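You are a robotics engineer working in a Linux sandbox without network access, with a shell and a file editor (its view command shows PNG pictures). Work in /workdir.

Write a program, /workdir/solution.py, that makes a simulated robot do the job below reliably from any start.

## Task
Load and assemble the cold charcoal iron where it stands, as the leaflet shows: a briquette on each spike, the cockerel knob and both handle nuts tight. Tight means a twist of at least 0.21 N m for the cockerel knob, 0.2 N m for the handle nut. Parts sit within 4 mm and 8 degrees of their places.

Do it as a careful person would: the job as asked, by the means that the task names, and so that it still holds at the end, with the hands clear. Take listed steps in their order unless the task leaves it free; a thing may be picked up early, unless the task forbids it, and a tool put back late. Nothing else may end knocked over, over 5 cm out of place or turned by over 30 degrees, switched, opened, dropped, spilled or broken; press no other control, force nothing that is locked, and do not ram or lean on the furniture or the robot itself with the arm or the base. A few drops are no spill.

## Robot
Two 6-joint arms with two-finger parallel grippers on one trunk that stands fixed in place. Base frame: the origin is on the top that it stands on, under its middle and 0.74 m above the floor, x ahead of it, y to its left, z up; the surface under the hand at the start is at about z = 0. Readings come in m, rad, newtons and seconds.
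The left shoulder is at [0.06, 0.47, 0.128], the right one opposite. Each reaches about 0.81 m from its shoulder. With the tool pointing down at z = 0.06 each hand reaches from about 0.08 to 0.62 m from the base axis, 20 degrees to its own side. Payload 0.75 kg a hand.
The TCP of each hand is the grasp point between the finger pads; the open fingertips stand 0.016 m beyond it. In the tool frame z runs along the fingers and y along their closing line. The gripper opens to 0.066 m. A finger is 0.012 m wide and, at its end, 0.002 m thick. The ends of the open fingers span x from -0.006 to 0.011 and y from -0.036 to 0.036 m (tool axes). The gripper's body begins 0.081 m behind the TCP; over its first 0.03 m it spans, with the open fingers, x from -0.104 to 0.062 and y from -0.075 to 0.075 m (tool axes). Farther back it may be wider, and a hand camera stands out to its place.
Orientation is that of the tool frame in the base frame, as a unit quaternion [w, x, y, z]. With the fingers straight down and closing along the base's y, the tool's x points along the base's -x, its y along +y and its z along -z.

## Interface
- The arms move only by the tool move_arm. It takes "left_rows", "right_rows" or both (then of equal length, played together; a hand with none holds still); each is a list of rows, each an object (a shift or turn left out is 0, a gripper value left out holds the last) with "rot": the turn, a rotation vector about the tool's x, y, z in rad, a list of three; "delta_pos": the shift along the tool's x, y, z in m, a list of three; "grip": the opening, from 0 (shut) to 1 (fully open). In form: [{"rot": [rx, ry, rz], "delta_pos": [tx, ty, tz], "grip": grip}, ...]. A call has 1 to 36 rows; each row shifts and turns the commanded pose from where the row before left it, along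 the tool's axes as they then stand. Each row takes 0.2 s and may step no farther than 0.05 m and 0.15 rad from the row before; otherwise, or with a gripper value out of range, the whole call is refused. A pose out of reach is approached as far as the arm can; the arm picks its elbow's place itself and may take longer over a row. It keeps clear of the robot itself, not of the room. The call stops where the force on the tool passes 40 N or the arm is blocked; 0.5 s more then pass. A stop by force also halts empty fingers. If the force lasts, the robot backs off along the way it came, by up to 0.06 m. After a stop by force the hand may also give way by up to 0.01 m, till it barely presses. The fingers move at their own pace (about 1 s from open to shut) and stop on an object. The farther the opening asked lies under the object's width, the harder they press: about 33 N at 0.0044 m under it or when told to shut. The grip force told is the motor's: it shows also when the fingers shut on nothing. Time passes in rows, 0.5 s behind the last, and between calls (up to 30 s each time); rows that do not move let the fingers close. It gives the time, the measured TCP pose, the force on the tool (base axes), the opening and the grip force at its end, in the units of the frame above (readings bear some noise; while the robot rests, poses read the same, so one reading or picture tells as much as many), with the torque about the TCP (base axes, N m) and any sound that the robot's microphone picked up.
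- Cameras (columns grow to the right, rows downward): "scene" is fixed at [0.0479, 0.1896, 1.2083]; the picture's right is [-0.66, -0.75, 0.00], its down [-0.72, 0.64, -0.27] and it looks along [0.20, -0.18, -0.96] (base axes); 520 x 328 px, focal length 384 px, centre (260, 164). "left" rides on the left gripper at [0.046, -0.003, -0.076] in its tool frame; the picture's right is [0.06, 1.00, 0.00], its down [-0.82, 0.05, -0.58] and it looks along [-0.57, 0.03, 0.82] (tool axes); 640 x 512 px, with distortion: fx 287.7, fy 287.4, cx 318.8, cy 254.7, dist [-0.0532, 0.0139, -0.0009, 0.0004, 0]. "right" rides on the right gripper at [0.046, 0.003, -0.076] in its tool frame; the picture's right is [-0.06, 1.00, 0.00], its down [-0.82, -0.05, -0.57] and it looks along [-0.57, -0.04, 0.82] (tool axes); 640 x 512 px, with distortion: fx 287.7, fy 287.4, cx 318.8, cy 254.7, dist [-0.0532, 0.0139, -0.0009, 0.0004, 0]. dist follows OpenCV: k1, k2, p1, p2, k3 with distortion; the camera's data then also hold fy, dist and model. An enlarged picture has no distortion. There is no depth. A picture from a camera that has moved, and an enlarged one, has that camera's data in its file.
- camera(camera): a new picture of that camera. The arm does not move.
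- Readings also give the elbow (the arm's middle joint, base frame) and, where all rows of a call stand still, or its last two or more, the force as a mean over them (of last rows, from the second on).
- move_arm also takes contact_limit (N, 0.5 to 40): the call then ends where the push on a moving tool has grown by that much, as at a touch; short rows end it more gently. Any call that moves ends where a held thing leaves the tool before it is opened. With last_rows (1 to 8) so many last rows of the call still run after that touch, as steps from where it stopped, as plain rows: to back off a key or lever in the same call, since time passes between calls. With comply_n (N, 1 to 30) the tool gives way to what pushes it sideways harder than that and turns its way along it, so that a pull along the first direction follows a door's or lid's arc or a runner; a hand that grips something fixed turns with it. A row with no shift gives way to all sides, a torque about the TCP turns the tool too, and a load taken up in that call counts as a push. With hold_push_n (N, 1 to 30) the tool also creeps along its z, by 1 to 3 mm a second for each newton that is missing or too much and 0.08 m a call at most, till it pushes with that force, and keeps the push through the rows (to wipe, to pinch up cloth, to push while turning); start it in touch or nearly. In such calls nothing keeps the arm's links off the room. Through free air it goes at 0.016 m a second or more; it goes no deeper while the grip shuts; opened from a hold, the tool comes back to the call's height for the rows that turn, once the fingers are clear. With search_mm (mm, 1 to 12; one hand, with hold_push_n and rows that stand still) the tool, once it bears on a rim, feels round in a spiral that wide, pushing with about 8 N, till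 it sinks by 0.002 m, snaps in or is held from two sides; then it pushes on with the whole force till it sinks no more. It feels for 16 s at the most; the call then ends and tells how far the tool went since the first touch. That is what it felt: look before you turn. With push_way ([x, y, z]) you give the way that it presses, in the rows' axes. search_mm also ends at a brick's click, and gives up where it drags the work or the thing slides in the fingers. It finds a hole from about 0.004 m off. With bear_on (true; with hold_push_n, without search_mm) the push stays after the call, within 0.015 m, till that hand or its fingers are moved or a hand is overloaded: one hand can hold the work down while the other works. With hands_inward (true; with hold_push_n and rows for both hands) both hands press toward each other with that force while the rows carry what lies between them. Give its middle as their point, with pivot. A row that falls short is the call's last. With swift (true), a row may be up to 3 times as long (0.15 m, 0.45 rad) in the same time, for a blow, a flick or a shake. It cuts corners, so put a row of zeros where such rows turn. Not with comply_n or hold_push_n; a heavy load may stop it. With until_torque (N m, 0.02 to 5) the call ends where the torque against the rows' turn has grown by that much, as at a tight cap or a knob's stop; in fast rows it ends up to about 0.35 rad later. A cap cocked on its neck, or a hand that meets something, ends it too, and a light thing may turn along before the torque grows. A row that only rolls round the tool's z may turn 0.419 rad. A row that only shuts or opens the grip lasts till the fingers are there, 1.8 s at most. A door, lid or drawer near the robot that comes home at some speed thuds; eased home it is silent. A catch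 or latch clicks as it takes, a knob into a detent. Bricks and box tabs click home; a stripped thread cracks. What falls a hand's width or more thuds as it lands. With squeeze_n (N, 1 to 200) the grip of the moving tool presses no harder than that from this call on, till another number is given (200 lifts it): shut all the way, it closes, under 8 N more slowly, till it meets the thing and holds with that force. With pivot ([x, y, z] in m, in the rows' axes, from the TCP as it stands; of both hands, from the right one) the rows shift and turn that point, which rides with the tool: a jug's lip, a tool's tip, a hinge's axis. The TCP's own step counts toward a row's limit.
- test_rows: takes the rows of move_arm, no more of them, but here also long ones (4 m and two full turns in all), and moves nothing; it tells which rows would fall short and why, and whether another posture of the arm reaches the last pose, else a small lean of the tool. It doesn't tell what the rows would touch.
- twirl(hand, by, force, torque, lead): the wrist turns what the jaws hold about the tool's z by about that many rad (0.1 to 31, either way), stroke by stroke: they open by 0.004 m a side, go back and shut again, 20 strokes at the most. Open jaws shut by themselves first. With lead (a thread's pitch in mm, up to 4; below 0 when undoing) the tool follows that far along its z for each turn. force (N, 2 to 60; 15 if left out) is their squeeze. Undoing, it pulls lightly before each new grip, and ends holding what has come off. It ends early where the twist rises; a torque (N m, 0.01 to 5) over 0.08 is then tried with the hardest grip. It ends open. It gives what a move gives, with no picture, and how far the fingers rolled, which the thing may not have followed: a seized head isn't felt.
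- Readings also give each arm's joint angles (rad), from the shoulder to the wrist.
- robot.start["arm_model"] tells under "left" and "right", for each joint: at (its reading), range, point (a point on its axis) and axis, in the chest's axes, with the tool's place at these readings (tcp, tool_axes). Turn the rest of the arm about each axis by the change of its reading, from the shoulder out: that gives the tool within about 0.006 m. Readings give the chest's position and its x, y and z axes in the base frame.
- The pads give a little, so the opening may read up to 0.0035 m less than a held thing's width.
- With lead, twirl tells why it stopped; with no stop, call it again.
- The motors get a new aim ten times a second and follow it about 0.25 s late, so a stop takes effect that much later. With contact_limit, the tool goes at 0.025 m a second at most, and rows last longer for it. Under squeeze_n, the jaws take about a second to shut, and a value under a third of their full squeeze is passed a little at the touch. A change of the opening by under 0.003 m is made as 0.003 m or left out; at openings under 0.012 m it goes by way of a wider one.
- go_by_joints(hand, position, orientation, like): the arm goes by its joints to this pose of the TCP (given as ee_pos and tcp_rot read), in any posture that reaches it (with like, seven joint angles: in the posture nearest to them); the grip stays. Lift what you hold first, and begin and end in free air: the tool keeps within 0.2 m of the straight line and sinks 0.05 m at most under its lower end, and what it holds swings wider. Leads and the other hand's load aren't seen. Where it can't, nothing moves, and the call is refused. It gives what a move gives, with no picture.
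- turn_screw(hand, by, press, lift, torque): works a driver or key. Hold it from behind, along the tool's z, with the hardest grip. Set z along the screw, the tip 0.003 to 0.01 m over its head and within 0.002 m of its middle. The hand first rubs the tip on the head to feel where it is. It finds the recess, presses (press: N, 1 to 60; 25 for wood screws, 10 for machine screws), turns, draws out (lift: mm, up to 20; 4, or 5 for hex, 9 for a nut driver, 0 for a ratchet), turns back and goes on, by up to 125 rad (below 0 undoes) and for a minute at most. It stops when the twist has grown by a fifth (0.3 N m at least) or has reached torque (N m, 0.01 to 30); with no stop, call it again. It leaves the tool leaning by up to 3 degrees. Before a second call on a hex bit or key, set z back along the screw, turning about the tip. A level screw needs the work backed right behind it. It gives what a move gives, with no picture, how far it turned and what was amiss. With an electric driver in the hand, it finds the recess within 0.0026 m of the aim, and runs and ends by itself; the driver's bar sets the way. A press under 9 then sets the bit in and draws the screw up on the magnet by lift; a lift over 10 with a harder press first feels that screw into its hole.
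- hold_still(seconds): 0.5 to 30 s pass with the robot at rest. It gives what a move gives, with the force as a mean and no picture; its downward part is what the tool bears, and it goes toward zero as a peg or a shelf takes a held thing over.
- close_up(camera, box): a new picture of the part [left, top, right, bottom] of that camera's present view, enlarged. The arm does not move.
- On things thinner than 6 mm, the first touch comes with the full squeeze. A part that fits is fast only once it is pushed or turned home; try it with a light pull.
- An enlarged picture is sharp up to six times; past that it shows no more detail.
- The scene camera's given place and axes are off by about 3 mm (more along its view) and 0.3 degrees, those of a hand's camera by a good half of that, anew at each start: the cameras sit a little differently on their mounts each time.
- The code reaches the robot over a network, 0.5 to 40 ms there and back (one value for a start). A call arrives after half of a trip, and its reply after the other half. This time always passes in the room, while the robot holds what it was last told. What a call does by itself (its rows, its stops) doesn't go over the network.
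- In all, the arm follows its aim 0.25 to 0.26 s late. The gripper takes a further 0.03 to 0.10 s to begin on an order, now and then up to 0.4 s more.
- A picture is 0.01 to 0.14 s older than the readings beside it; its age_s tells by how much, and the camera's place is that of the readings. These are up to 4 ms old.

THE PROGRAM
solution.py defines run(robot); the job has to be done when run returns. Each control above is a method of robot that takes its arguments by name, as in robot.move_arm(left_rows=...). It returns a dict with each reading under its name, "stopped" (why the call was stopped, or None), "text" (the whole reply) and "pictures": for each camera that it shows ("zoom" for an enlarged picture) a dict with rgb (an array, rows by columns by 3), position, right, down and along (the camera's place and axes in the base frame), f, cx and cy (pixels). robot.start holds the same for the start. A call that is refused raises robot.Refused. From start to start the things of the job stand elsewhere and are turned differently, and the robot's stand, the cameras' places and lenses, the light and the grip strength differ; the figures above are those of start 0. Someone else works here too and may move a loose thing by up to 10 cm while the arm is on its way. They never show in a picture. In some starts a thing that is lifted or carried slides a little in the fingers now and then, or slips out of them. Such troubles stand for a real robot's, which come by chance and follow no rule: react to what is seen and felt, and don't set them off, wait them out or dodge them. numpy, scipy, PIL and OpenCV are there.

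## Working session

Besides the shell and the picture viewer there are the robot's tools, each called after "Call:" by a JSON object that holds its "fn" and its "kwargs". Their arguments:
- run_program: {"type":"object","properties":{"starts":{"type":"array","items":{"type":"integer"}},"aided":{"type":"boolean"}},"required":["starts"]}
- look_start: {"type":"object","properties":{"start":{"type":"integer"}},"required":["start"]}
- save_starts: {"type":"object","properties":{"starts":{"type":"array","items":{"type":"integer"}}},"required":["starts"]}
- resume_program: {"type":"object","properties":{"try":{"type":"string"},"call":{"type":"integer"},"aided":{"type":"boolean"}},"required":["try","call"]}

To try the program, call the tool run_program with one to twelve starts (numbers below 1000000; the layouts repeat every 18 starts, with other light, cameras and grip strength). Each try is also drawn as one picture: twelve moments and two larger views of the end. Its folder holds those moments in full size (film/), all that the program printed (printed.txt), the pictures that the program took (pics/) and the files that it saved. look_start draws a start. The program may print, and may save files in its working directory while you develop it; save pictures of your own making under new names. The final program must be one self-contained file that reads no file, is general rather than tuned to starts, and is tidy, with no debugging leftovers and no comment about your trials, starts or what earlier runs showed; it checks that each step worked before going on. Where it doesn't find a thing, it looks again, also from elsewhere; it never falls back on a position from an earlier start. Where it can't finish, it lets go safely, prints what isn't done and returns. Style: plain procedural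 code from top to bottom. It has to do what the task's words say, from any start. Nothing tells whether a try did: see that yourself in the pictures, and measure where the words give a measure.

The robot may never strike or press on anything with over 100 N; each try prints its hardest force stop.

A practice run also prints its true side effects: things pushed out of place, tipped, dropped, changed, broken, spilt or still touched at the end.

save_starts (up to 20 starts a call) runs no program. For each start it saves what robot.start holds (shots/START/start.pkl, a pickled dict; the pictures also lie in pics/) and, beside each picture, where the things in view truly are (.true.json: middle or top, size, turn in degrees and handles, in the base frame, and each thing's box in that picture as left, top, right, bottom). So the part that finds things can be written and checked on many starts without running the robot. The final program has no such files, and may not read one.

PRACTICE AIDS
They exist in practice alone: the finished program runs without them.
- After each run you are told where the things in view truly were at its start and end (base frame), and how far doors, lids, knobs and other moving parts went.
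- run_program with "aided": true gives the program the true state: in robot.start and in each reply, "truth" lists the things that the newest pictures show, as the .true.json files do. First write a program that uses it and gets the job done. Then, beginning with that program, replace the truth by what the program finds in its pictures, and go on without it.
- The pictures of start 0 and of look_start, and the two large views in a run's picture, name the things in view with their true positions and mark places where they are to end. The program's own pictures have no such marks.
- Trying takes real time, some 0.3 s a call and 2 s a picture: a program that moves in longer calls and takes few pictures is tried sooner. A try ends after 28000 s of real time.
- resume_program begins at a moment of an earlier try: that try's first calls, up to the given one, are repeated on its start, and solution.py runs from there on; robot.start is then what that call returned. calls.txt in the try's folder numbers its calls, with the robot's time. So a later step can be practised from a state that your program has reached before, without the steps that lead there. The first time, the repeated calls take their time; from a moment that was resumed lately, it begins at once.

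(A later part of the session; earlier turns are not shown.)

```bash
cd /workdir && sed -n 1,50p runs/022_start1/detail.txt | cut -c1-190; echo ...; sed -n 205,245p runs/022_start1/detail.txt | cut -c1-190; echo; echo START2; sed -n 86,112p runs/022_start2/detail.txt | cut -c1-250; ls runs/022_start1/pics | wc -l; ls runs/022_start1/pics | head -20
```

```text
[86] checkpoint s
[86] missing []
[86] MOVE grate left pitch -18 cost 0.7 [243. 188.   9.] tilt 0 FINAL
[88] inspect grate [ 0.1 -0.2 -0.3  0.1 -0.1 -0. ] sup 0.96 len 873
[95] grip grate [ 0.3 -0.3  0.2] [-1.3  0.3  0.2 -0.1 -0.7 -0.1] 13.3
[97] load grate [ 0.3 -0.4  0.  -0.1 -1.5 -0.1] sup 0.97 len 705
[99] guide body [ 0.   0.4  0.1  0.  -0.  -0. ] sup 0.98 len 166
[101] load grate [-0.  -0.  -0.1  0.1 -0.1 -0. ] sup 0.97 len 705
[111] entry grate [-1.8  0.7  0.9] [ 2.1 -0.6  1.2]
[112] seat grate [-6.3 -8.6 16.5 -1.5 -0.9 -1.1]
[114] load grate [-4.8 -0.2 -1.6  0.6 -0.3 -0.7] sup 0.73 len 687
[118] entry grate [ 0.  -0.1 -1.3] [1.1 0.5 3.9]
[119] again [2.4 0.2 0.9]
[120] seat grate [-1.1 -4.6 16.6 -1.1 -1.  -0.3]
[122] load grate [ -6.6   1.2   3.5  -0.5 -11.1  -0.6] sup 0.73 len 713
[122] TROUBLE the grate has slid too far in the fingers
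[128] checkpoint l128
[128] look again at [239.1 181.3  66.9]
[138] looked 0 []
[138] MOVE grate left pitch -18 cost 0.7 [248. 179.   8.] tilt 0 FINAL
[140] inspect grate [0.  0.1 0.4 0.1 0.  0. ] sup 0.95 len 865
[147] grip grate [0.8 0.  0.7] [-1.3 -0.1 -0.4  0.1 -0.2 -0.2] 13.3
[149] load grate [ 0.3 -0.5  0.4  0.  -0.7 -0.3] sup 0.97 len 706
[151] guide body [ 0.  -0.2  0.  -0.   0.   0. ] sup 0.97 len 169
[153] load grate [ 0.  -0.1 -0.1  0.1 -0.   0. ] sup 0.98 len 703
[163] entry grate [-0.9  2.   1.5] [ 1.1 -1.9  6. ]
[164] again [ 1.4 -2.3  5.6]
[166] load grate [-0.  -0.   0.  -0.  -0.1 -0. ] sup 0.97 len 706
[176] entry grate [-1.1 -0.9 -0.4] [2.  0.9 3.9]
[177] again [2.2 0.6 2.7]
[178] seat grate [-5.8 -5.1 21.  -1.3 -0.7 -0.6]
[180] load grate [-11.6   1.    2.4  -2.2 -25.6   0.1] sup 0.75 len 758
[180] TROUBLE the grate has slid too far in the fingers
[186] checkpoint l186
[186] look again at [243.6 172.2  86.7]
[196] looked 0 []
[196] MOVE grate left pitch -18 cost 0.7 [251. 167.   8.] tilt 0 FINAL
[198] inspect grate [ 0.1  0.   0.2  0.  -0.  -0. ] sup 0.96 len 821
[205] grip grate [ 1.1  0.1 -0.3] [-0.1  0.3  0.6 -0.1 -0.  -0.3] 13.3
[207] load grate [ 0.2 -0.5  0.1 -0.1 -0.5 -0.2] sup 0.97 len 651
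[209] guide body [ 0.4  0.4  0.1 -0.1 -0.  -0.1] sup 0.98 len 321
[211] load grate [-0.1  0.   0.   0.   0.   0.1] sup 0.97 len 652
[219] entry grate [0.  0.3 0.4] [-0.5 -0.2  2.8]
[221] seat grate [ 0.7  1.2  0.3 -0.1 -0.1  0.1]
[224] placed grate [ 1.3  1.3  0.5 -0.1 -0.1 -0. ] sup 0.96 len 824
[224] checkpoint 0
[224] MOVE briquette right pitch 18 cost 1.7 [ 149. -296.   22.] tilt 0 FINAL
[227] inspect briquette [-0.   0.2 -0.2  0.  -0.1 -0.2] sup 1.00 len 122
[231] grip briquette [-0.1 -0.   0.9] [ 0.4  0.3 -0.8  0.2  0.2  0.2] 23.8
[233] load briquette [0.3 0.3 0.3 0.  0.4 0.1] sup 0.97 len 86
...
[744] load nut [ 0.2 -0.5  0.5 -0.3 -0.4  0.7] sup 0.95 len 162
[746] guide lid [-0.   1.4  0.4  0.1 -0.   0.1] sup 0.93 len 368
[748] load nut [ 0.1 -0.  -0.1 -0.   0.3  0.5] sup 0.95 len 163
[755] entry nut [-0.2  0.2  2.5] [-0.4 -0.1  2. ]
[756] load nut [-0.1  0.   0.1  0.1  0.   0.5] sup 0.98 len 162
[760] inspect nut [-0.7 -1.4 -3.6  0.  -0.  -0.5] sup 0.94 len 211
[760] turns 0.27 8.4
[772] inspect nut [ 0.2 -0.5 -1.2  0.2  0.1 -2.6] sup 0.94 len 202
[772] turns 1.35 7.1
[785] inspect nut [-0.1 -0.3 -1.3  0.1  0.  -3.7] sup 0.97 len 211
[785] turns 2.43 5.9
[795] inspect nut [ 0.3  0.2 -1.5  0.1  0.1 -5.9] sup 0.95 len 200
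[795] turns 3.51 4.3
[806] inspect nut [-0.3 -0.5 -1.2  0.1  0.1 -3.7] sup 0.96 len 203
[806] turns 4.59 3.1
[819] inspect nut [ 0.5 -0.3 -1.3  0.1  0.1 -1.7] sup 0.96 len 203
[819] turns 5.67 1.8
[829] STOPPED move_arm stopped in row 5 (left hand): the torque grew by the amount asked; the commanded pose is now the measured one
[832] inspect nut [-0.2 -0.1 -0.8 -0.   0.1  0.3] sup 0.96 len 203
[832] turns 6.30 1.0
[868] STOPPED move_arm stopped in row 3 (left hand): the force on the tool passed its limit at 40 N (the readings are from after the stop); the commanded pose is now the measured one
[868] TROUBLE the arm was stopped: stopped in row 3 (left hand): the force on the tool passed its limit at 40 N (the readings are from after the stop); the commanded pose is now the measured
[870] checkpoint l870
[870] look again at [319.7  14.3 174.2]
[880] iron [ 1.4 -3.7 -0.2  0.  -0.1 -0.4] 0.90 979.1
[880] looked 0 []
[882] inspect nut [ 0.4  4.1  0.2  0.   0.  -0.4] sup 0.97 len 211
[888] STOPPED move_arm stopped in row 8 (left hand): the torque grew by the amount asked; the commanded pose is now the measured one
[891] inspect nut [-0.6 -1.7 -0.1  0.1  0.   4. ] sup 0.96 len 199
[891] turns 0.12 1.6
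[898] tighten [0.0, 0.33, 0.31, 0.32]
[900] checkpoint 12
[900] MOVE nut right pitch 0 cost 1.6 [ 478. -390.   17.] tilt 1 FINAL
[903] inspect nut [-0.1 -1.5  1.7  0.7 -0.2 -1.3] sup 0.98 len 213
[909] grip nut [-0.  -0.2 -0.3] [0.4 0.6 0.9 0.2 0.1 0.4] 24.6
[911] load nut [-0.3  0.3  0.6  0.1 -0.6 -0.9] sup 0.96 len 166
[913] guide lid [ 0.4 -0.4 -0.3 -0.  -0.  -0.1] sup 1.00 len 328
[915] load nut [ 0.1  0.  -0.2 -0.2 -0.1 -1.9] sup 0.96 len 165
[921] entry nut [0.1 0.1 2. ] [-0.6 -0.1  2.1]
[922] load nut [-0.   0.   0.1 -0.1  1.1 -1.6] sup 0.95 len 163
[926] inspect nut [ 1.  -0.8 -3.   0.3 -0.2 -6.1] sup 0.94 len 211

START2
[273] review briquette 6 [ 0.9  0.8 -0.1] 0.97 297.6
[273] MOVE lid left pitch 25 cost 2.7 [432. 191.   8.] tilt 0 FINAL
[277] inspect lid [ 0.1  0.1 -0.1  0.1  0.1  0.1] sup 0.97 len 656
[284] grip lid [0.5 1.  0.7] [ 0.4 -0.1 -0.3  0.   0.1  0.7] 19.5
[286] load lid [-0.6  0.4  0.2 -0.3  0.7  0.3] sup 0.99 len 527
[287] STOPPED move_arm stopped in row 8 (left hand): the held thing left the tool; the commanded pose is now the measured one
[287] TROUBLE the arm was stopped on its way
[288] checkpoint l288
[288] look again at [409.2 148.3 149.1]
[298] looked 0 []
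[298] MOVE lid left pitch 25 cost 2.8 [427. 184.   8.] tilt 0 FINAL
[300] inspect lid [ 0.1 -0.1 -0.1  0.1  0.1  0. ] sup 0.97 len 619
[303] grip lid [-0.2  0.1  1.2] [ 0.9 -0.2 -1.2 -0.1  0.1 -0.1] 19.5
[305] load lid [-0.7  0.5  0.2 -0.3  0.7 -0.5] sup 0.99 len 525
[307] guide body [-0.5 -0.2 -0.1 -0.   0.1  0.1] sup 0.98 len 414
[309] load lid [ 0.   0.   0.1  0.   0.1 -0. ] sup 1.00 len 526
[319] entry lid [-0.7 -0.2 -1.5] [ 0.8  0.2 -0.2]
[320] seat lid [ 1.  -1.4  0.   0.1 -0.1  0. ]
[323] placed lid [ 1.6 -0.8  2.   0.1  0.1 -0.2] sup 0.97 len 566
[323] checkpoint 7
[323] MOVE knob left pitch 72 cost 14.1 [518.  -8.  22.] tilt 112 -> [440. 200.] tilt 30
[325] inspect knob [-0.6  0.4  0.5  0.5  2.1 -0.1] sup 0.97 len 219
[332] grip knob [ 0.7 -0.6  2.1] [-2.5 -1.5 -1.   0.2 -0.5  0.2] 25.0
[334] load knob [-0.7  0.5 -0.5  1.8  1.9 -1. ] sup 0.88 len 231
[336] load knob [ 0.2 -0.1 -0.2  2.1 -0.1 -0.4] sup 0.90 len 230
[338] down knob [-0.1  1.8 -0.7 -0.   0.1 -0.2]
[340] MOVE knob left pitch 0 cost 5.6 [440. 202.  16.] tilt 0 -> [160.  20.] tilt 0
426
000_left.json
000_left.png
000_right.json
000_right.png
000_scene.json
000_scene.png
006_zoom.json
006_zoom.png
009_zoom.json
009_zoom.png
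012_zoom.json
012_zoom.png
015_zoom.json
015_zoom.png
019_zoom.json
019_zoom.png
022_zoom.json
022_zoom.png
026_zoom.json
026_zoom.png
```

```bash
cd /workdir && cat src/80_handle.py src/85_screw.py
```

```text
# ---------------------------------------------------------------- handling the parts

SQUEEZE = {"briquette": 18}  # N; all else gets the full squeeze
PAD = np.array([0, 0, 10 * MM])


def in_view(*left_out):
    """The things that may hide another."""
    return obstacles(S.board, *left_out)


def differ(shape, one, other):
    """How far apart two poses of a part are: in place, and in turn where that can be told."""
    if shape in (POST, NUT, KNOB):
        return norm(one[:3, 3] - other[:3, 3]), angle_between(one[:3, 2], other[:3, 2])
    return norm(one[:3, 3] - other[:3, 3]), norm(change_to(one, other)[3:])


def inspect(hand, part):
    """Measure a part's pose from where the hand is. Tells whether the part is still there."""
    picture = look(hand, carry(part.frame, part.shape.corners))
    views, others = [(picture, camera_of(picture))], in_view(part)
    seen = fit(part.shape, part.frame, views, spread((4, 4, 2), 6), others, 4 * MM)
    if seen.support < 0.85:
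        seen = search([part], picture, views[0][1], 12 * MM, others)[0]
        seen = fit(part.shape, seen.frame, views, spread((3, 3, 3), 10), others)
    upright = pose(seen.frame[:3, 3], at_ease(seen))
    if differ(part.shape, seen.frame, upright)[1] < 4 * DEG and is_level(seen.frame[:3, 3], part.shape.radius):
        level = fit(part.shape, upright, views, spread(2, (0.1, 0.1, 4)), others, 2 * MM)
        seen = level if level.support > seen.support - 0.03 else seen
    NOTE("inspect", part, seen, part.frame, picture)
    if seen.support > 0.8:
        part.frame = seen.frame
    return seen.support > 0.8


def check_load(hand, width):
    """Measure how the hand holds its part, which may have slid."""
    arm, load = S.arm[hand], S.arm[hand].load
    if not -7 * MM < arm.width - width < 4 * MM:
        raise Trouble("the " + load.shape.name + " is not in the fingers")
    tool = tool_now(hand)
    picture = look(hand, carry(tool @ load.frame, load.shape.corners))
    views = [(picture, camera_on(hand, ORIGIN))]
    others = [thing(other.shape, inverse(tool) @ other.frame) for other in in_view(load.part)]
    doubt = spread((2.5, 0.7, 2.5), (1, 4, 3))
    seen = fit(load.shape, load.frame, views, doubt, others)
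    if seen.support < 0.85:
        guesses = [shifted(pose(PAD) @ spin(axis, angle * DEG) @ pose(-PAD) @ load.frame, np.array([x, 0, z]) * MM)
                   for axis, angle in ((EY, 0), (EY, 12), (EY, -12), (EY, 25), (EY, -25), (EZ, 8), (EZ, -8))
                   for x, z in ((0, 0), (0, 6), (5, 0), (-5, 0))]
        seen = max([seen] + [fit(load.shape, guess, views, 2 * doubt, others, 4 * MM) for guess in guesses], key=merit)
    NOTE("load", load, seen, load.frame, picture)
    if seen.support < 0.7:
        raise Trouble("the " + load.shape.name + " sits oddly in the fingers")
    load.frame = seen.frame


def carefully(reply):
    if reply["stopped"]:
        raise Trouble("the arm was stopped: " + str(reply["stopped"]))


def rise(hand, height, **options):
    """Go straight up, as far as the arm reaches."""
    start = tool_now(hand)
    path = line(hand, start, shifted(start, EZ * height), 0.012)
    reached = [joints for joints in path if joints[2] > JOINT_LOW[2]]
    if len(reached) < len(path):
        reached += sweep(hand, (reached or [S.arm[hand].joints])[-1], raised(hand, S.arm[hand].joints, start[2, 3] + height))
    return follow(hand, reached, **options)


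def take(move):
    """Look at the part from close by, grip it and lift it clear. Gives False if it lies otherwise than planned."""
    hand, part, arm = move.hand, move.part, S.arm[move.hand]
    use(hand)
    travel(hand, shifted(move.tool, EZ * HOVER), move.opening)
    planned = part.frame
    if not inspect(hand, part):
        forget(part)
        raise Trouble("the " + part.shape.name + " is not where it was")
    shift, twist = differ(part.shape, planned, part.frame)
    tool = part.frame @ inverse(move.held)
    if shift > 6 * MM or twist > 6 * DEG or strain(hand, tool, 0) == np.inf:
        return False
    settle(hand, shifted(tool, EZ * 25 * MM), PAD, tolerance=1 * MM, rise=20 * MM, tries=2)
    carefully(move_straight(hand, tool, 0.008))
    miss = settle(hand, tool, PAD, tolerance=0.6 * MM, rise=1.2 * MM, tries=4)
    if norm(miss) > 4 * MM:
        raise Trouble("the fingers do not get to the " + part.shape.name)
    set_grip(hand, 0, squeeze_n=SQUEEZE.get(part.shape.name, 200))
    off = change_to(move.held, inverse(tool_now(hand)) @ part.frame)
    arm.load = Record(shape=part.shape, frame=shifted(move.held, off[:3] * [1, 0, 1]), part=part, taken_at=tool_now(hand))
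    NOTE("grip", part, miss, off, arm.width)
    height = 25 * MM
    while height < 0.12 and gap([thing(part.shape, shifted(part.frame, EZ * height))], in_view(part), 6 * MM) < 2 * MM:
        height += 10 * MM
    carefully(rise(hand, height + 10 * MM))
    check_load(hand, move.grip.width)
    return True


def let_go(hand, width, height=HOVER):
    arm = S.arm[hand]
    set_grip(hand, min(width, FULL_OPENING))
    arm.load = None
    rise(hand, height)


def replanned(move):
    """The move, adapted to how the part is truly held."""
    held = S.arm[move.hand].load.frame
    shift, twist = differ(move.part.shape, held, move.held)
    if shift > 4 * MM or twist > 4 * DEG:
        other = best_move(move.part, [Record(**{**vars(move), "held": held, "cost": 0.0})], move.goals_of, move.lift)
        if other is None:
            raise Trouble("the " + move.part.shape.name + " has slid too far in the fingers")
        move.goal, move.held = other.goal, held
    return move


def put_down(move):
    """Set the part on the table, for a new grip."""
    hand, part, load = move.hand, move.part, S.arm[move.hand].load
    travel(hand, shifted(replanned(move).goal, EZ * HOVER) @ inverse(move.held))
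    check_load(hand, move.grip.width)
    tool = replanned(move).goal @ inverse(move.held)
    tool = resting(part.shape, move.goal[:3, 3], (tool @ load.frame)[:3, :3]).frame @ inverse(load.frame)
    carefully(move_straight(hand, shifted(tool, EZ * 6 * MM)))
    carefully(move_straight(hand, shifted(tool, -EZ * 2 * MM), 0.003, touching=True))
    frame = tool_now(hand) @ load.frame
    NOTE("down", part, change_to(tool, tool_now(hand)))
    part.frame = resting(part.shape, frame[:3, 3], at_ease(thing(part.shape, frame))).frame
    let_go(hand, move.grip.width + 9 * MM)


def iron_things():
    return [S.body] + [part for part in S.parts if part.placed]


def iron_top():
    return max(carry(item.frame, item.shape.corners)[:, 2].max() for item in iron_things())


def iron_face():
    """What shows best where the iron stands: its lid once that is on, else its body."""
    return next((item for item in iron_things() if item.shape is LID), S.body)


def move_iron(change):
    """Note that the iron has slid on the table, with all that is on it."""
    after = levelled(change @ S.body.frame, S.body.frame[2, 3]) @ inverse(S.body.frame)
    for item in iron_things():
        item.frame = after @ item.frame


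def in_the_way(hand, tool, *left_out):
    """What may hide the iron from a hand at this pose."""
    load = S.arm[hand].load
    return in_view(*left_out, load and load.part) + ([thing(load.shape, tool @ load.frame)] if load else [])


def shown_length(hand, tool, item):
    """How much of a thing's edges the hand's camera would see from this pose."""
    lens, arm = S.arm[hand].lens, S.arm[hand]
    picture = Record(hand=hand, image=lens["rgb"], f=lens["f"], centre=np.array([lens["cx"], lens["cy"]]), width=arm.width)
    return visible_edges(item.shape, item.frame, picture, camera_on(hand, tool), in_the_way(hand, tool, item))[2].sum()


def check_iron(move):
    """Look at the iron from above a part's place. Gives how its pose, as this hand sees it, differs from the known one."""
    hand, face = move.hand, iron_face()
    height = max(move.lift, iron_top() + 7 * MM - lowest(thing(move.part.shape, move.goal)))
    tool = shifted(move.goal, EZ * height) @ inverse(move.held)
    if shown_length(hand, tool, face) < 0.15:
        beside = [shifted(tool, np.r_[offset, 0.04]) for offset in circle(0.08, corners=8)]
        tool = max([tool] + [other for other in beside if strain(hand, other, 0) < np.inf],
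                   key=lambda other: shown_length(hand, other, face))
    travel(hand, tool)
    picture = look(hand, carry(face.frame, face.shape.corners))
    camera = camera_of(picture)
    doubt = seen_from(camera, face.frame, 0.7, 0.2) + spread((1.5, 1.5, 0), (0, 0, 0.7))
    seen = fit(face.shape, face.frame, [(picture, camera)], doubt, in_the_way(hand, tool_now(hand), face))
    NOTE("guide", face, seen, face.frame, picture)
    if seen.support < 0.8 and seen.length > 0.1:
        rise(hand, 0.08)
        S.iron_in_doubt = not find_iron([look(hand)])
        raise Trouble("the iron is not where it was")
    change = seen.frame @ inverse(face.frame)
    move_iron(change)
    return change


def seat_of(step):
    """Where a step's part belongs, going by where its guide has come to sit."""
    for earlier in S.steps:
        if earlier.shape is step.guide:
            return earlier.part.frame @ inverse(earlier.seat) @ step.seat
    return S.body.frame @ step.seat


def lower(hand, target, step):
    """Go down to a pose, once more with a deeper aim if the arm stays short of it. Gives what height is left."""
    carefully(move_straight(hand, target, step, touching=True))
    short = tool_now(hand)[2, 3] - target[2, 3]
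    if 2 * MM < short < 8 * MM:
        carefully(move_straight(hand, shifted(target, -EZ * 2 * MM), step, touching=True))
    return tool_now(hand)[2, 3] - target[2, 3]


def insert(move, step):
    """Lower the part over its spike, pins or rods. Gives the seat's pose as this hand sees it."""
    hand, part, arm, load = move.hand, move.part, S.arm[move.hand], S.arm[move.hand].load
    correction = check_iron(replanned(move))
    travel(hand, shifted(correction @ move.goal, EZ * move.lift) @ inverse(move.held))
    lever = part.shape.radius * (part.shape.radius > 50 * MM)
    for aside in np.array([(0, 0, 0), (0, 0, 0), (1.5, 0, 0), (-1.5, 0, 0), (0, 1.5, 0), (0, -1.5, 0)]) * MM:
        check_load(hand, move.grip.width)
        seat = correction @ replanned(move).goal
        tip = carry(load.frame, EZ * part.shape.corners[:, 2].min() * np.sign(seat[2, 2]))

        def tool_at(height):
            return shifted(seat, aside + EZ * height) @ inverse(load.frame)

        carefully(move_straight(hand, tool_at(step.depth + 6 * MM), 0.008))
        miss = settle(hand, tool_at(step.depth), tip, lever, rise=3.5 * MM, above=6 * MM)
        entry = step.depth - (7 if step.torque else 8) * MM
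        start, end = arm.joints, swung(hand, arm.joints, tip, carry(tool_at(entry), tip)[2])
        carefully(follow(hand, np.linspace(start, end, 6)[1:], touching=True))
        short = carry(tool_now(hand), tip)[2] - carry(tool_at(entry), tip)[2]
        NOTE("entry", part, miss, carry(tool_now(hand), tip) - carry(tool_at(entry), tip))
        if short > 3 * MM:
            carefully(follow(hand, [swung(hand, arm.joints, tip, carry(tool_at(entry - 2 * MM), tip)[2])], touching=True))
            short = carry(tool_now(hand), tip)[2] - carry(tool_at(entry), tip)[2]
            NOTE("again", carry(tool_now(hand), tip) - carry(tool_at(entry), tip))
        if step.torque:
            check_load(hand, move.grip.width)
            if (tool_now(hand) @ load.frame)[2, 3] - seat[2, 3] < step.depth - 3 * MM:
                return seat
        elif short < 5 * MM:
            short = lower(hand, tool_at(-1 * MM), 0.006)
            NOTE("seat", part, change_to(tool_at(0), tool_now(hand)))
            if short < 5 * MM:
                return seat
        carefully(move_straight(hand, tool_at(step.depth + 7 * MM), 0.006))
    S.iron_in_doubt = True
    raise Trouble("the " + part.shape.name + " does not go in")


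def sits(part, seat):
    misses = [differ(part.shape, seat @ same, part.frame) for same in SAME[part.shape.name]]
    return any(shift < 3.5 * MM and twist < 6.5 * DEG for shift, twist in misses)


def check_seat(hand, part, seat):
    """Look at a part that was let go in its place. Tells whether it sits there."""
    picture = look(hand, carry(seat, part.shape.corners))
    seen = fit(part.shape, seat, [(picture, camera_of(picture))], spread((2, 2, 1), (1.5, 1.5, 3)), in_view(part))
    NOTE("placed", part, seen, seat, picture)
    part.frame = seen.frame
    return seen.support > 0.75 and sits(part, seat)


# ---------------------------------------------------------------- screwing

STROKE_OPENING = 34 * MM
WRIST_FRICTION = 0.03  # N m of the twist that the wrist tells


def roll_to(hand, angle, **options):
    joints = S.arm[hand].joints
    return follow(hand, sweep(hand, joints, np.r_[joints[:5], angle]), **options)


def around(hand, part, place):
    """The tool's pose for turning a part that is at this place, with the roll that the tool has now."""
    tool = tool_now(hand)
    return tool_pose(place + GRIPS[part.shape.name][0].frame[:3, 3], np.arctan2(-tool[1, 0], -tool[0, 0]))


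def stroke_ends(hand, tool, others):
    """The roll readings at which a tightening stroke begins and ends, with the open hand clear of the others."""
    roll, ends = joints_for(hand, tool)[5], []
    for step in (-0.05, 0.05):
        angle = 0.0
        while abs(angle) < 1.7 and abs(roll + SIDE[hand] * (angle + step)) < JOINT_HIGH[5] - 0.1 and \
                gap(hand_things(tool @ spin(EZ, angle + step), STROKE_OPENING), others, 3 * MM) > 2.5 * MM:
            angle += step
        ends.append(roll + SIDE[hand] * angle)
    return ends


def check_on_stud(hand, part):
    """Measure where a part is on its stud, between the open fingers."""
    picture = look(hand, carry(part.frame, part.shape.corners))
    views, doubt = [(picture, camera_of(picture))], spread((1.5, 1.5, 2), (0.5, 0.5, 10))
    seen = fit(part.shape, part.frame, views, doubt, in_view(part))
    if seen.support < 0.85:
        seen = max([seen] + [fit(part.shape, shifted(part.frame @ other, EZ * height * MM), views, doubt, in_view(part))
                             for other in turns_about(EZ, 20 if part.shape is KNOB else 360) for height in (0, -3)], key=merit)
    NOTE("inspect", part, seen, part.frame, picture)
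    if seen.support < 0.7:
        raise Trouble("the " + part.shape.name + " is not seen on its stud")
    part.frame = levelled(seen.frame, seen.frame[2, 3])


def tighten(hand, wanted, last):
    """Grip hard and turn on in small steps, up to the wanted twist. The fingers may slip over a rib or two
    before they hold best. Gives the twist that the part has borne."""
    set_grip(hand, 0, squeeze_n=200)
    start, angle, twists, borne = S.arm[hand].joints, 0.0, [0.0], 0.0
    while angle < min(0.9, abs(last - start[5])) and borne < wanted:
        angle += 0.02 if twists[-1] > 0.12 else 0.035
        reply = follow(hand, [start + np.eye(6)[5] * SIDE[hand] * angle], touching=True, rest=2)
        carefully(reply)
        twists.append(-read_pose(reply, hand)[:3, 2] @ reply[hand + "_wrist_torque"] - WRIST_FRICTION)
        borne = max(borne, sum(twists[-3:]) / 3)
    NOTE("tighten", str(np.round(twists, 2).tolist()))
    return borne


def screw_down(hand, step, seat):
    """With the fingers shut on a part that sits on its stud: run it down stroke by stroke, and tighten it."""
    arm, part = S.arm[hand], step.part
    first, last = stroke_ends(hand, around(hand, part, seat[:3, 3] + EZ * 2 * MM), obstacles(part))
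    if abs(last - first) < 0.5:
        raise Trouble("there is no room to turn the " + part.shape.name)
    turns, next_look, heights, twists = 0.0, 0.0, [], []
    while turns < step.depth / MM + 4 and len(twists) < 3:
        before = arm.joints[5]
        stopped = roll_to(hand, last, touching=True, until_torque=0.1)["stopped"]
        part.frame = part.frame @ spin(EZ, -abs(arm.joints[5] - before))
        turns += abs(arm.joints[5] - before) / (2 * np.pi)
        set_grip(hand, STROKE_OPENING)
        roll_to(hand, first)
        if stopped or turns > next_look:
            check_on_stud(hand, part)
            next_look, height = turns + 0.8, part.frame[2, 3] - seat[2, 3]
            NOTE("turns %.2f" % turns, height)
            heights.append(height)
            place = np.r_[part.frame[:2, 3], seat[2, 3] + max(height - 2 * MM, 0.5 * MM)]
            settle(hand, around(hand, part, place), PAD, tolerance=0.7 * MM, rise=2.5 * MM, tries=4)
            at_rest = len(heights) > 2 and heights[-3] - height < 0.5 * MM
            if height > 3 * MM and at_rest:
                raise Trouble("the " + part.shape.name + " does not go down its thread")
            if height < 3 * MM and (stopped or at_rest):
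                twists.append(tighten(hand, step.torque + 0.09, last))
                if max(twists) > step.torque + 0.05:
                    break
                continue
        set_grip(hand, 0, squeeze_n=22)
    set_grip(hand, STROKE_OPENING)
    step.twist = max(twists + [step.twist])
    rise(hand, 30 * MM)


def screw_again(step):
    """Take hold of a part that is on its stud but not yet tight, and go on with it."""
    part = step.part
    picks = picks_of(part, part.frame, 0, hands_for(step), 8 * MM)
    if not picks:
        raise Trouble("there is no way to the " + step.name)
    hand, tool = picks[0].hand, picks[0].tool
    use(hand)
    travel(hand, shifted(tool, EZ * 12 * MM), STROKE_OPENING)
    if not inspect(hand, part) or norm((part.frame - seat_of(step))[:2, 3]) > 5 * MM:
        step.part = None
        forget(part)
        raise Trouble("the " + step.name + " is not on its stud")
    settle(hand, around(hand, part, part.frame[:3, 3] + EZ * 12 * MM), PAD, tolerance=0.7 * MM, rise=4 * MM, tries=3)
    carefully(move_straight(hand, around(hand, part, part.frame[:3, 3]), 0.006))
    settle(hand, around(hand, part, part.frame[:3, 3]), PAD, tolerance=0.7 * MM, rise=2 * MM, tries=4)
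    set_grip(hand, 0, squeeze_n=22)
    screw_down(hand, step, seat_of(step))
```

```bash
cd /workdir && cat dev/l.py dev/v.py; sed -n '829,872p' runs/022_start1/calls.txt | cut -c1-170; cat src/70_plan.py
```

```text
"""l.py run [first_call last_call] [kinds]: sheet of the logged fits"""
from v import *
SHAPES={s.name:s for s in (BODY,GRATE,LID,BRIQUETTE,POST,HANDLE,NUT,KNOB,BOARD,LEAFLET,TRUNK,FINGER,PALM)}
class Upk(pickle.Unpickler):
    def persistent_load(self,n): return SHAPES[n]
def rd(run,name='log.pkl'): return Upk(open('/workdir/runs/%s/%s'%(run,name),'rb')).load()
def unpack(e):
    p=Record(**vars(e['picture'])); p.image=cv2.imdecode(p.image,1)
    if not hasattr(S,'arm'): S.arm={}
    S.arm[p.hand]=Record(mount=e['mount'],errors=np.zeros(18)); return p
if __name__=='__main__':
    L=rd(sys.argv[1]); a,b=int(sys.argv[2]),int(sys.argv[3]); kinds=sys.argv[4].split(',') if len(sys.argv)>4 else ('inspect','load','guide','placed')
    ims=[];labs=[]
    for e in L:
        if e['tag'] in kinds and a<=e['call']<=b:
            p=unpack(e)
            try: im=found_draw(p,e['seen'],e['camera'],e['others'],0.55,2000)
            except Exception as x: im=cv2.resize(p.image,None,fx=.55,fy=.55)
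            ims.append(im); labs.append('%d %s %.2f'%(e['call'],e['tag'],e['support']))
    sheet(ims[:16],'tmp/a.png',min(4,len(ims)),1,labs)
import sys; sys.path.insert(0,'/workdir/dev')
import subprocess; subprocess.run('cd /workdir; cat src/*.py > dev/sol.py',shell=True)
from sol import *
import sol, pickle, json, glob, time
from u import load, sheet, plot
np.set_printoptions(precision=2,suppress=True,linewidth=200)
def setup(start):
    S0=pickle.load(open(f'/workdir/shots/{start%18}/start.pkl','rb'))
    S.arm={h:Record(errors=np.zeros(18),mount=inverse(read_pose(S0,h))@camera_pose(S0['pictures'][h]),width=0.066) for h in HANDS}
    return S0
def pic(e):
    if 'picture' in e: return e['picture']
    S.arm[e['hand']].width=e.get('width',0.066); d=e['pic']
    if 'dist' in d:
        K=np.array([[d['f'],0,d['cx']-.5],[0,d['fy'],d['cy']-.5],[0,0,1]]); K2=K.copy(); K2[1,1]=d['f']
        d=dict(d,rgb=cv2.undistort(d['rgb'],K,np.array(d['dist']),None,K2))
    p=make_picture(e['hand'],d); return p
def draw(p,things,camera=None,s=1,others=(),gamma=1.0,im=None,col=(0,255,0),crop=False):
    camera=camera_of(p) if camera is None else camera
    if im is None: im=cv2.resize((255*(p.image/255.)**gamma).astype(np.uint8),None,fx=s,fy=s,interpolation=cv2.INTER_CUBIC)
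    al=[]
    for t in things:
        P,A,Ln,_=visible_edges(t.shape,t.frame,p,camera,[o for o in list(things)+list(others) if o is not t])
        uv=(pixels(p,camera,P)+0.5)*s-0.5; al.append(uv)
        for u,v in uv: cv2.circle(im,(int(round(u*16)),int(round(v*16))),14,col,-1,cv2.LINE_AA,4)
    if crop and len(np.vstack(al)):
        al=np.vstack(al); a=np.maximum(al.min(0)-25,0).astype(int); b=(al.max(0)+25).astype(int); im=im[a[1]:b[1],a[0]:b[0]]
    return im
def show(fr): return '%s %s'%(fr[:3,3]*1000,Rotation.from_matrix(fr[:3,:3]).as_euler('ZYX',degrees=True))
def restore(path):
    L=pickle.load(open(path,'rb'))
    st=[e for e in L if e['tag']=='state'][-1]['state']
    for k,v in st.items(): setattr(S,k,v)
    canon(st)
    return L
def canon(st):
    sh={s.name:s for s in (BODY,GRATE,LID,BRIQUETTE,POST,HANDLE,NUT,KNOB,BOARD,LEAFLET,TRUNK)}
    for t in list(S.fixtures)+list(S.parts)+list(S.landmarks): t.shape=sh[t.shape.name]
def world(start):
    L=restore('runs/012_start%s/log.pkl'%start)
    st=pickle.load(open('tmp/world%s.pkl'%start,'rb'))
    for k,v in st.items(): setattr(S,k,v)
    canon(st); return L
def found_draw(p,t,camera=None,others=(),s=3,pad=12):
    camera=camera_of(p) if camera is None else camera
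    P,A,Ln,K=visible_edges(t.shape,t.frame,p,camera,others)
    off,st,pix=measure_edges(p,camera,P,A,K,0.8*MM)
    f=np.minimum(2*(st*np.exp(-0.5*(off/max(0.24*MM,0.8*pix))**2)).sum(1),1)
    uv=pixels(p,camera,P); a=np.maximum(uv.min(0)-pad,0).astype(int); b=(uv.max(0)+pad).astype(int)
    s=s if s<20 else s/(b-a).max()
    im=cv2.resize(p.image[a[1]:b[1],a[0]:b[0]],None,fx=s,fy=s,interpolation=cv2.INTER_CUBIC)
    for (u,v),q in zip((uv-a+0.5)*s-0.5,f): cv2.circle(im,(int(u*16),int(v*16)),20,(0,255,0) if q>0.6 else (255,0,255),-1,cv2.LINE_AA,4)
    return im
829 1263.1 s move_arm
830 1264.0 s move_arm
831 1265.6 s move_arm
832 1265.6 s close_up
833 1266.4 s move_arm
834 1267.1 s move_arm
835 1268.0 s move_arm
836 1269.2 s move_arm
837 1270.3 s move_arm
838 1271.4 s move_arm
839 1272.6 s move_arm
840 1273.7 s move_arm
841 1274.8 s move_arm
842 1276.0 s move_arm
843 1277.1 s move_arm
844 1278.2 s move_arm
845 1279.4 s move_arm
846 1280.5 s move_arm
847 1281.6 s move_arm
848 1282.8 s move_arm
849 1283.9 s move_arm
850 1285.0 s move_arm
851 1286.1 s move_arm
852 1287.3 s move_arm
853 1288.4 s move_arm
854 1289.5 s move_arm
855 1290.7 s move_arm
856 1291.8 s move_arm
857 1292.9 s move_arm
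858 1294.0 s move_arm
859 1295.2 s move_arm
860 1296.3 s move_arm
861 1297.4 s move_arm
862 1298.6 s move_arm
863 1299.7 s move_arm
864 1300.8 s move_arm
865 1302.0 s move_arm
866 1303.1 s move_arm
867 1304.2 s move_arm
868 1305.5 s move_arm
869 1306.4 s move_arm
870 1307.6 s move_arm
871 1310.8 s move_arm
872 1310.8 s close_up


# ---------------------------------------------------------------- planning how to take a part and put it down

def turns_about(axis, step):
    return [spin(axis, angle * DEG) for angle in range(0, 360, step)]


def flipped(turns):
    return turns + [one @ spin(EX, np.pi) for one in turns]


def make_grips(point, tip, widths, pitches, cost=0.0):
    """Tool poses in a part's frame, with the fingertips so many mm beyond a point. widths tells for each yaw
    of the jaws what they meet. Grips with a cost of their own are kept for tight places."""
    return [Record(frame=tool_pose(np.array(point) * MM, yaw * DEG, pitch * DEG) @ pose(EZ * (tip - 16) * MM),
                   width=width * MM, pitch=pitch, spare=cost > 0,
                   cost=cost + min(abs(pitch), 60) / 30 + 0.5 * (width > min(widths.values())))
            for yaw, width in widths.items() for pitch in pitches]


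def steep_grips(heights, tip, widths):
    """Grips for a lying part: the usual one, then shallower ones at other heights along its axis."""
    return make_grips((0, 0, heights[0]), tip, widths, STEEP) + \
        [grip for height in heights for grip in make_grips((0, 0, height), 3, widths, STEEP, 1)]


HOVER = 40 * MM
GENTLE = [0, 6, -6, 12, -12, 18, -18, 25, -25]
STEEP = [angle * way for angle in [*range(32, 100, 5), 110, 125, 140] for way in (1, -1)]
ALL_ROUND, HEXAGON = range(0, 360, 15), {90: 24.6, 0: 28.4}
GRIPS = {"lid": make_grips((0, 0, 15), 8, dict.fromkeys(ALL_ROUND, 20), GENTLE),
         "grate": make_grips((*GRATE_KNOB, 41), 9, dict.fromkeys(ALL_ROUND, 14), GENTLE),
         "handle": make_grips((0, 0, 0), 6, {0: 27.8}, GENTLE + [32, -32])
         + [grip for x in (-20, 20) for grip in make_grips((x, 0, 0), 6, {0: 27.2}, GENTLE + [32, -32], 1)],
         "briquette": make_grips((0, 0, 13), 7, HEXAGON, GENTLE) + steep_grips((13, 0), 7, HEXAGON),
         "post": make_grips((0, 0, 25.5), 9, {0: 22}, GENTLE) + steep_grips((25.5,), 5, {0: 22}),
         "nut": make_grips((0, 0, 2.5), 7, {0: 25.8}, GENTLE) + steep_grips((2.5,), 6, {0: 25.8}),
         "knob": make_grips((0, 0, 2), 6.5, {0: 26}, GENTLE) + steep_grips((2, -3, 5), 6, {0: 26})}
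# The turns of a part that make no difference to a grip or to its place.
SAME = {"lid": [pose()], "grate": [pose()], "handle": flipped(turns_about(EZ, 180)), "briquette": flipped(turns_about(EZ, 60)),
        "post": flipped(turns_about(EZ, 10)), "nut": turns_about(EZ, 10), "knob": turns_about(EZ, 10)}


RIGHTS_ITSELF = {"knob": 30, "nut": 15, "briquette": 10}  # from a lean of so many degrees, when let go


def strain(hand, tool, lift):
    """How awkward a pose and the one above it are for the arm; infinite if it cannot take them."""
    spare = np.inf
    for height in (lift, 0):
        if tool[2, 2] > -0.5 or np.min(spare) < 0.04:
            return np.inf
        joints = joints_for(hand, shifted(tool, EZ * height))
        spare = np.minimum(spare, np.minimum(joints - JOINT_LOW, JOINT_HIGH - joints))
    return 2 * np.maximum(1 - spare / [0.3, 0.3, 0.5, 0.3, 0.3, 0.3], 0).sum() + 0.1 * abs(joints[5]) + 0.3 * abs(joints[3]) if spare.min() > 0.04 else np.inf


def crowding(tool, width, others, part):
    """How tight it is for the open gripper at this pose; infinite if it has no room."""
    if lowest(thing(PALM, tool)) < 6 * MM:
        return np.inf
    tips = gap(fingers(tool, width), others, 6 * MM)
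    palm = gap([thing(PALM, tool)], others + [part], 20 * MM) if tips > 1.2 * MM else 0
    return (20 * MM - palm) / (8 * MM) + (6 * MM - tips) / (3 * MM) if palm > 6 * MM else np.inf


def easiest(hand, part, choices, lift, width):
    """Of these choices, each a tool pose, the part's pose and an extra cost, the easiest, with its whole cost."""
    best, others, least = (None, None, np.inf), obstacles(part), np.inf
    for tool, frame, cost in sorted(((tool, frame, cost + strain(hand, tool, lift)) for tool, frame, cost in choices),
                                    key=lambda choice: choice[2]):
        if cost == np.inf or cost + min(least, 0.7) > best[2] - 0.1:
            break
        tight = crowding(tool, width, others, thing(part.shape, frame))
        best, least = (tool, frame, cost + tight) if cost + tight < best[2] else best, min(least, tight)
    return best


def picks_of(part, frame, steepest=180, hands=HANDS, lift=HOVER):
    """For each hand and grip, the easiest way to take the part where it has this pose; the best first."""
    picks = []
    for spare in (False, True):
        grips = [grip for grip in GRIPS[part.shape.name] if abs(grip.pitch) <= steepest and grip.spare == spare]
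        for hand, grip in [(hand, grip) for hand in hands for grip in grips if not spare or len(picks) < 3]:
            choices = [(frame @ same @ grip.frame, frame, grip.cost) for same in SAME[part.shape.name]]
            opening = grip.width + (6 if spare else 8) * MM
            tool, _, cost = easiest(hand, part, choices, lift, opening)
            if tool is not None:
                picks.append(Record(hand=hand, grip=grip, cost=cost, tool=tool, held=inverse(tool) @ frame, opening=opening))
    return sorted(picks, key=lambda pick: pick.cost)


def best_move(part, picks, goals_of, lift):
    """The best of these picks with which the part can be lowered by lift into a goal.
    goals_of gives for a pick the poses to choose from, each with an extra cost."""
    best = None
    for pick in picks:
        if best and pick.cost >= best.cost:
            break
        choices = [(goal @ inverse(pick.held), goal, pick.cost + extra) for goal, extra in goals_of(pick)]
        _, goal, cost = easiest(pick.hand, part, choices, lift, pick.grip.width + 6 * MM)
        if goal is not None and (best is None or cost < best.cost):
            best = Record(**{**vars(pick), "goal": goal, "cost": cost, "part": part, "final": False,
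                             "goals_of": goals_of, "lift": lift})
    return best


def final_move(part, picks, step):
    """A move into the part's place. What is screwed on is held along its axis."""
    goals = [(seat_of(step) @ same, 0) for same in SAME[part.shape.name]]
    picks = [pick for pick in picks if abs(pick.grip.pitch) <= (0 if step.torque else 32)]
    move = best_move(part, picks, lambda pick: goals, step.depth + (7 if step.torque else 18) * MM)
    if move:
        move.final = True
    return move


def standing_move(part, picks, spot):
    """A move that stands the part upright at a free spot."""
    def goals_of(pick):
        axis = pick.held[:3, 2] * np.sign(pick.held[:3, 2] @ pick.grip.frame[2, :3])
        pitch = np.arctan2(axis[0], -axis[2]) / DEG
        leans = [lean for lean in range(0, RIGHTS_ITSELF.get(part.shape.name, 0) + 1, 5) if lean == 0 or abs(pitch) - lean > 35]
        return [(resting(part.shape, spot, (tool_pose(spot, yaw * DEG, (pitch - np.sign(pitch) * lean) * DEG) @ pick.held)[:3, :3]).frame,
                 lean / 10) for lean in leans if abs(pitch) - lean < 60 for yaw in range(0, 360, 30)]
    return best_move(part, picks, goals_of, HOVER)


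def free_spots(part, giver, taker):
    """Places with level ground and room all round, in easy reach of both hands: the best first, and well apart."""
    crowd = np.vstack([carry(item.frame, item.shape.skin) for item in obstacles(part)])
    crowd, ranked, spots = crowd[crowd[:, 2] > (BOARD_HEIGHT + 1) * MM], [], []
    for x in np.arange(0.14, 0.5, 0.02):
        for y in np.arange(-0.4, 0.3, 0.02):
            spot = np.array([x, y, 0.03])
            distances = norm(crowd[:, :2] - spot[:2]) - part.shape.radius
            room = (distances - 0.5 * np.maximum(crowd[:, 2] - 0.06, 0)).min()
            reach = max(norm((spot - shoulder(giver))[:2]) - 0.09, norm((spot - shoulder(taker))[:2]))
            if distances.min() > 20 * MM and reach < 0.56 and is_level(spot, part.shape.radius + 12 * MM):
                ranked.append((0.1 * norm(spot[:2] - part.frame[:2, 3]) - min(room, 0.07) + max(reach - 0.5, 0), spot))
    for _, spot in sorted(ranked, key=lambda entry: entry[0]):
        if len(spots) < 10 and all(norm(spot - other) > 0.05 for other in spots) and \
                gap([resting(part.shape, spot, np.eye(3))], obstacles(part, S.board)) > -0.1 * MM:
            spots.append(spot)
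    return spots


def hands_for(step):
    """The hands that reach a step's place."""
    tool = tool_pose(carry(seat_of(step), GRIPS[step.shape.name][0].frame[:3, 3]))
    return [hand for hand in HANDS if not step.torque or strain(hand, tool, step.depth + 7 * MM) < np.inf]


def is_upright(part):
    return max((part.frame @ same)[2, 2] for same in SAME[part.shape.name]) > np.cos(20 * DEG)


def staging_move(part, picks, step):
    """A move that stands the part where a hand can take it into its place, or at least stands it up."""
    moves = []
    for giver in [hand for hand in HANDS if any(pick.hand == hand for pick in picks)]:
        for taker in sorted({giver, *hands_for(step)}):
            wanted = len(moves) + 3
            for spot in free_spots(part, giver, taker):
                move = len(moves) < wanted and standing_move(part, [pick for pick in picks if pick.hand == giver], spot)
                upright = resting(part.shape, spot, np.eye(3)).frame
                onward = move and final_move(part, picks_of(part, upright, 0 if step.torque else 18, [taker]), step)
                if onward or move and not is_upright(part):
                    move.cost += onward.cost if onward else 4
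                    moves.append(move)
    return min(moves, key=lambda move: move.cost, default=None)


def turning_move(part, picks, step):
    """A move that lays the part down elsewhere, turned so that it can be stood upright afterwards."""
    moves = []
    for hand in sorted({pick.hand for pick in picks}, key=lambda hand: min(pick.cost for pick in picks if pick.hand == hand)):
        for spot in free_spots(part, hand, hand):
            for yaw in range(0, 360, 30):
                frame = resting(part.shape, spot, turn(EZ * yaw * DEG) @ at_ease(part)).frame
                move = best_move(part, [pick for pick in picks if pick.hand == hand], lambda pick: [(frame, 0)], HOVER)
                onward = move and (standing_move(part, picks_of(part, frame, 92, [hand]), spot) if step else Record(cost=0))
                if onward:
                    move.cost += onward.cost
                    moves.append(move)
            if len(moves) > 2:
                break
        if moves:
            return min(moves, key=lambda move: move.cost)


def next_move(step):
    """What to do next for a step: put a part in its place, or first make that possible."""
    for part in sorted(loose(step.shape), key=lambda part: min(norm(part.frame[:2, 3] - other.frame[:2, 3]) for other in obstacles(part)), reverse=True):
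        move = final_move(part, picks_of(part, part.frame, 0 if step.torque else 32, hands_for(step)), step)
        if move:
            return move
    parts = [(part, picks_of(part, part.frame)) for part in loose(step.shape)]
    for prepare in (staging_move, turning_move):
        for part, picks in parts:
            move = (prepare is staging_move or not is_upright(part)) and prepare(part, picks, step)
            if move:
                return move
    for part, _ in parts:
        for other in sorted((other for other in S.parts if other is not part and not other.placed),
                            key=lambda other: norm(other.frame[:2, 3] - part.frame[:2, 3]))[:2]:
            move = norm(other.frame[:2, 3] - part.frame[:2, 3]) < other.shape.radius + 0.06 and turning_move(other, picks_of(other, other.frame), None)
            if move:
                return move
    raise Trouble("no way to take a " + step.shape.name)
```

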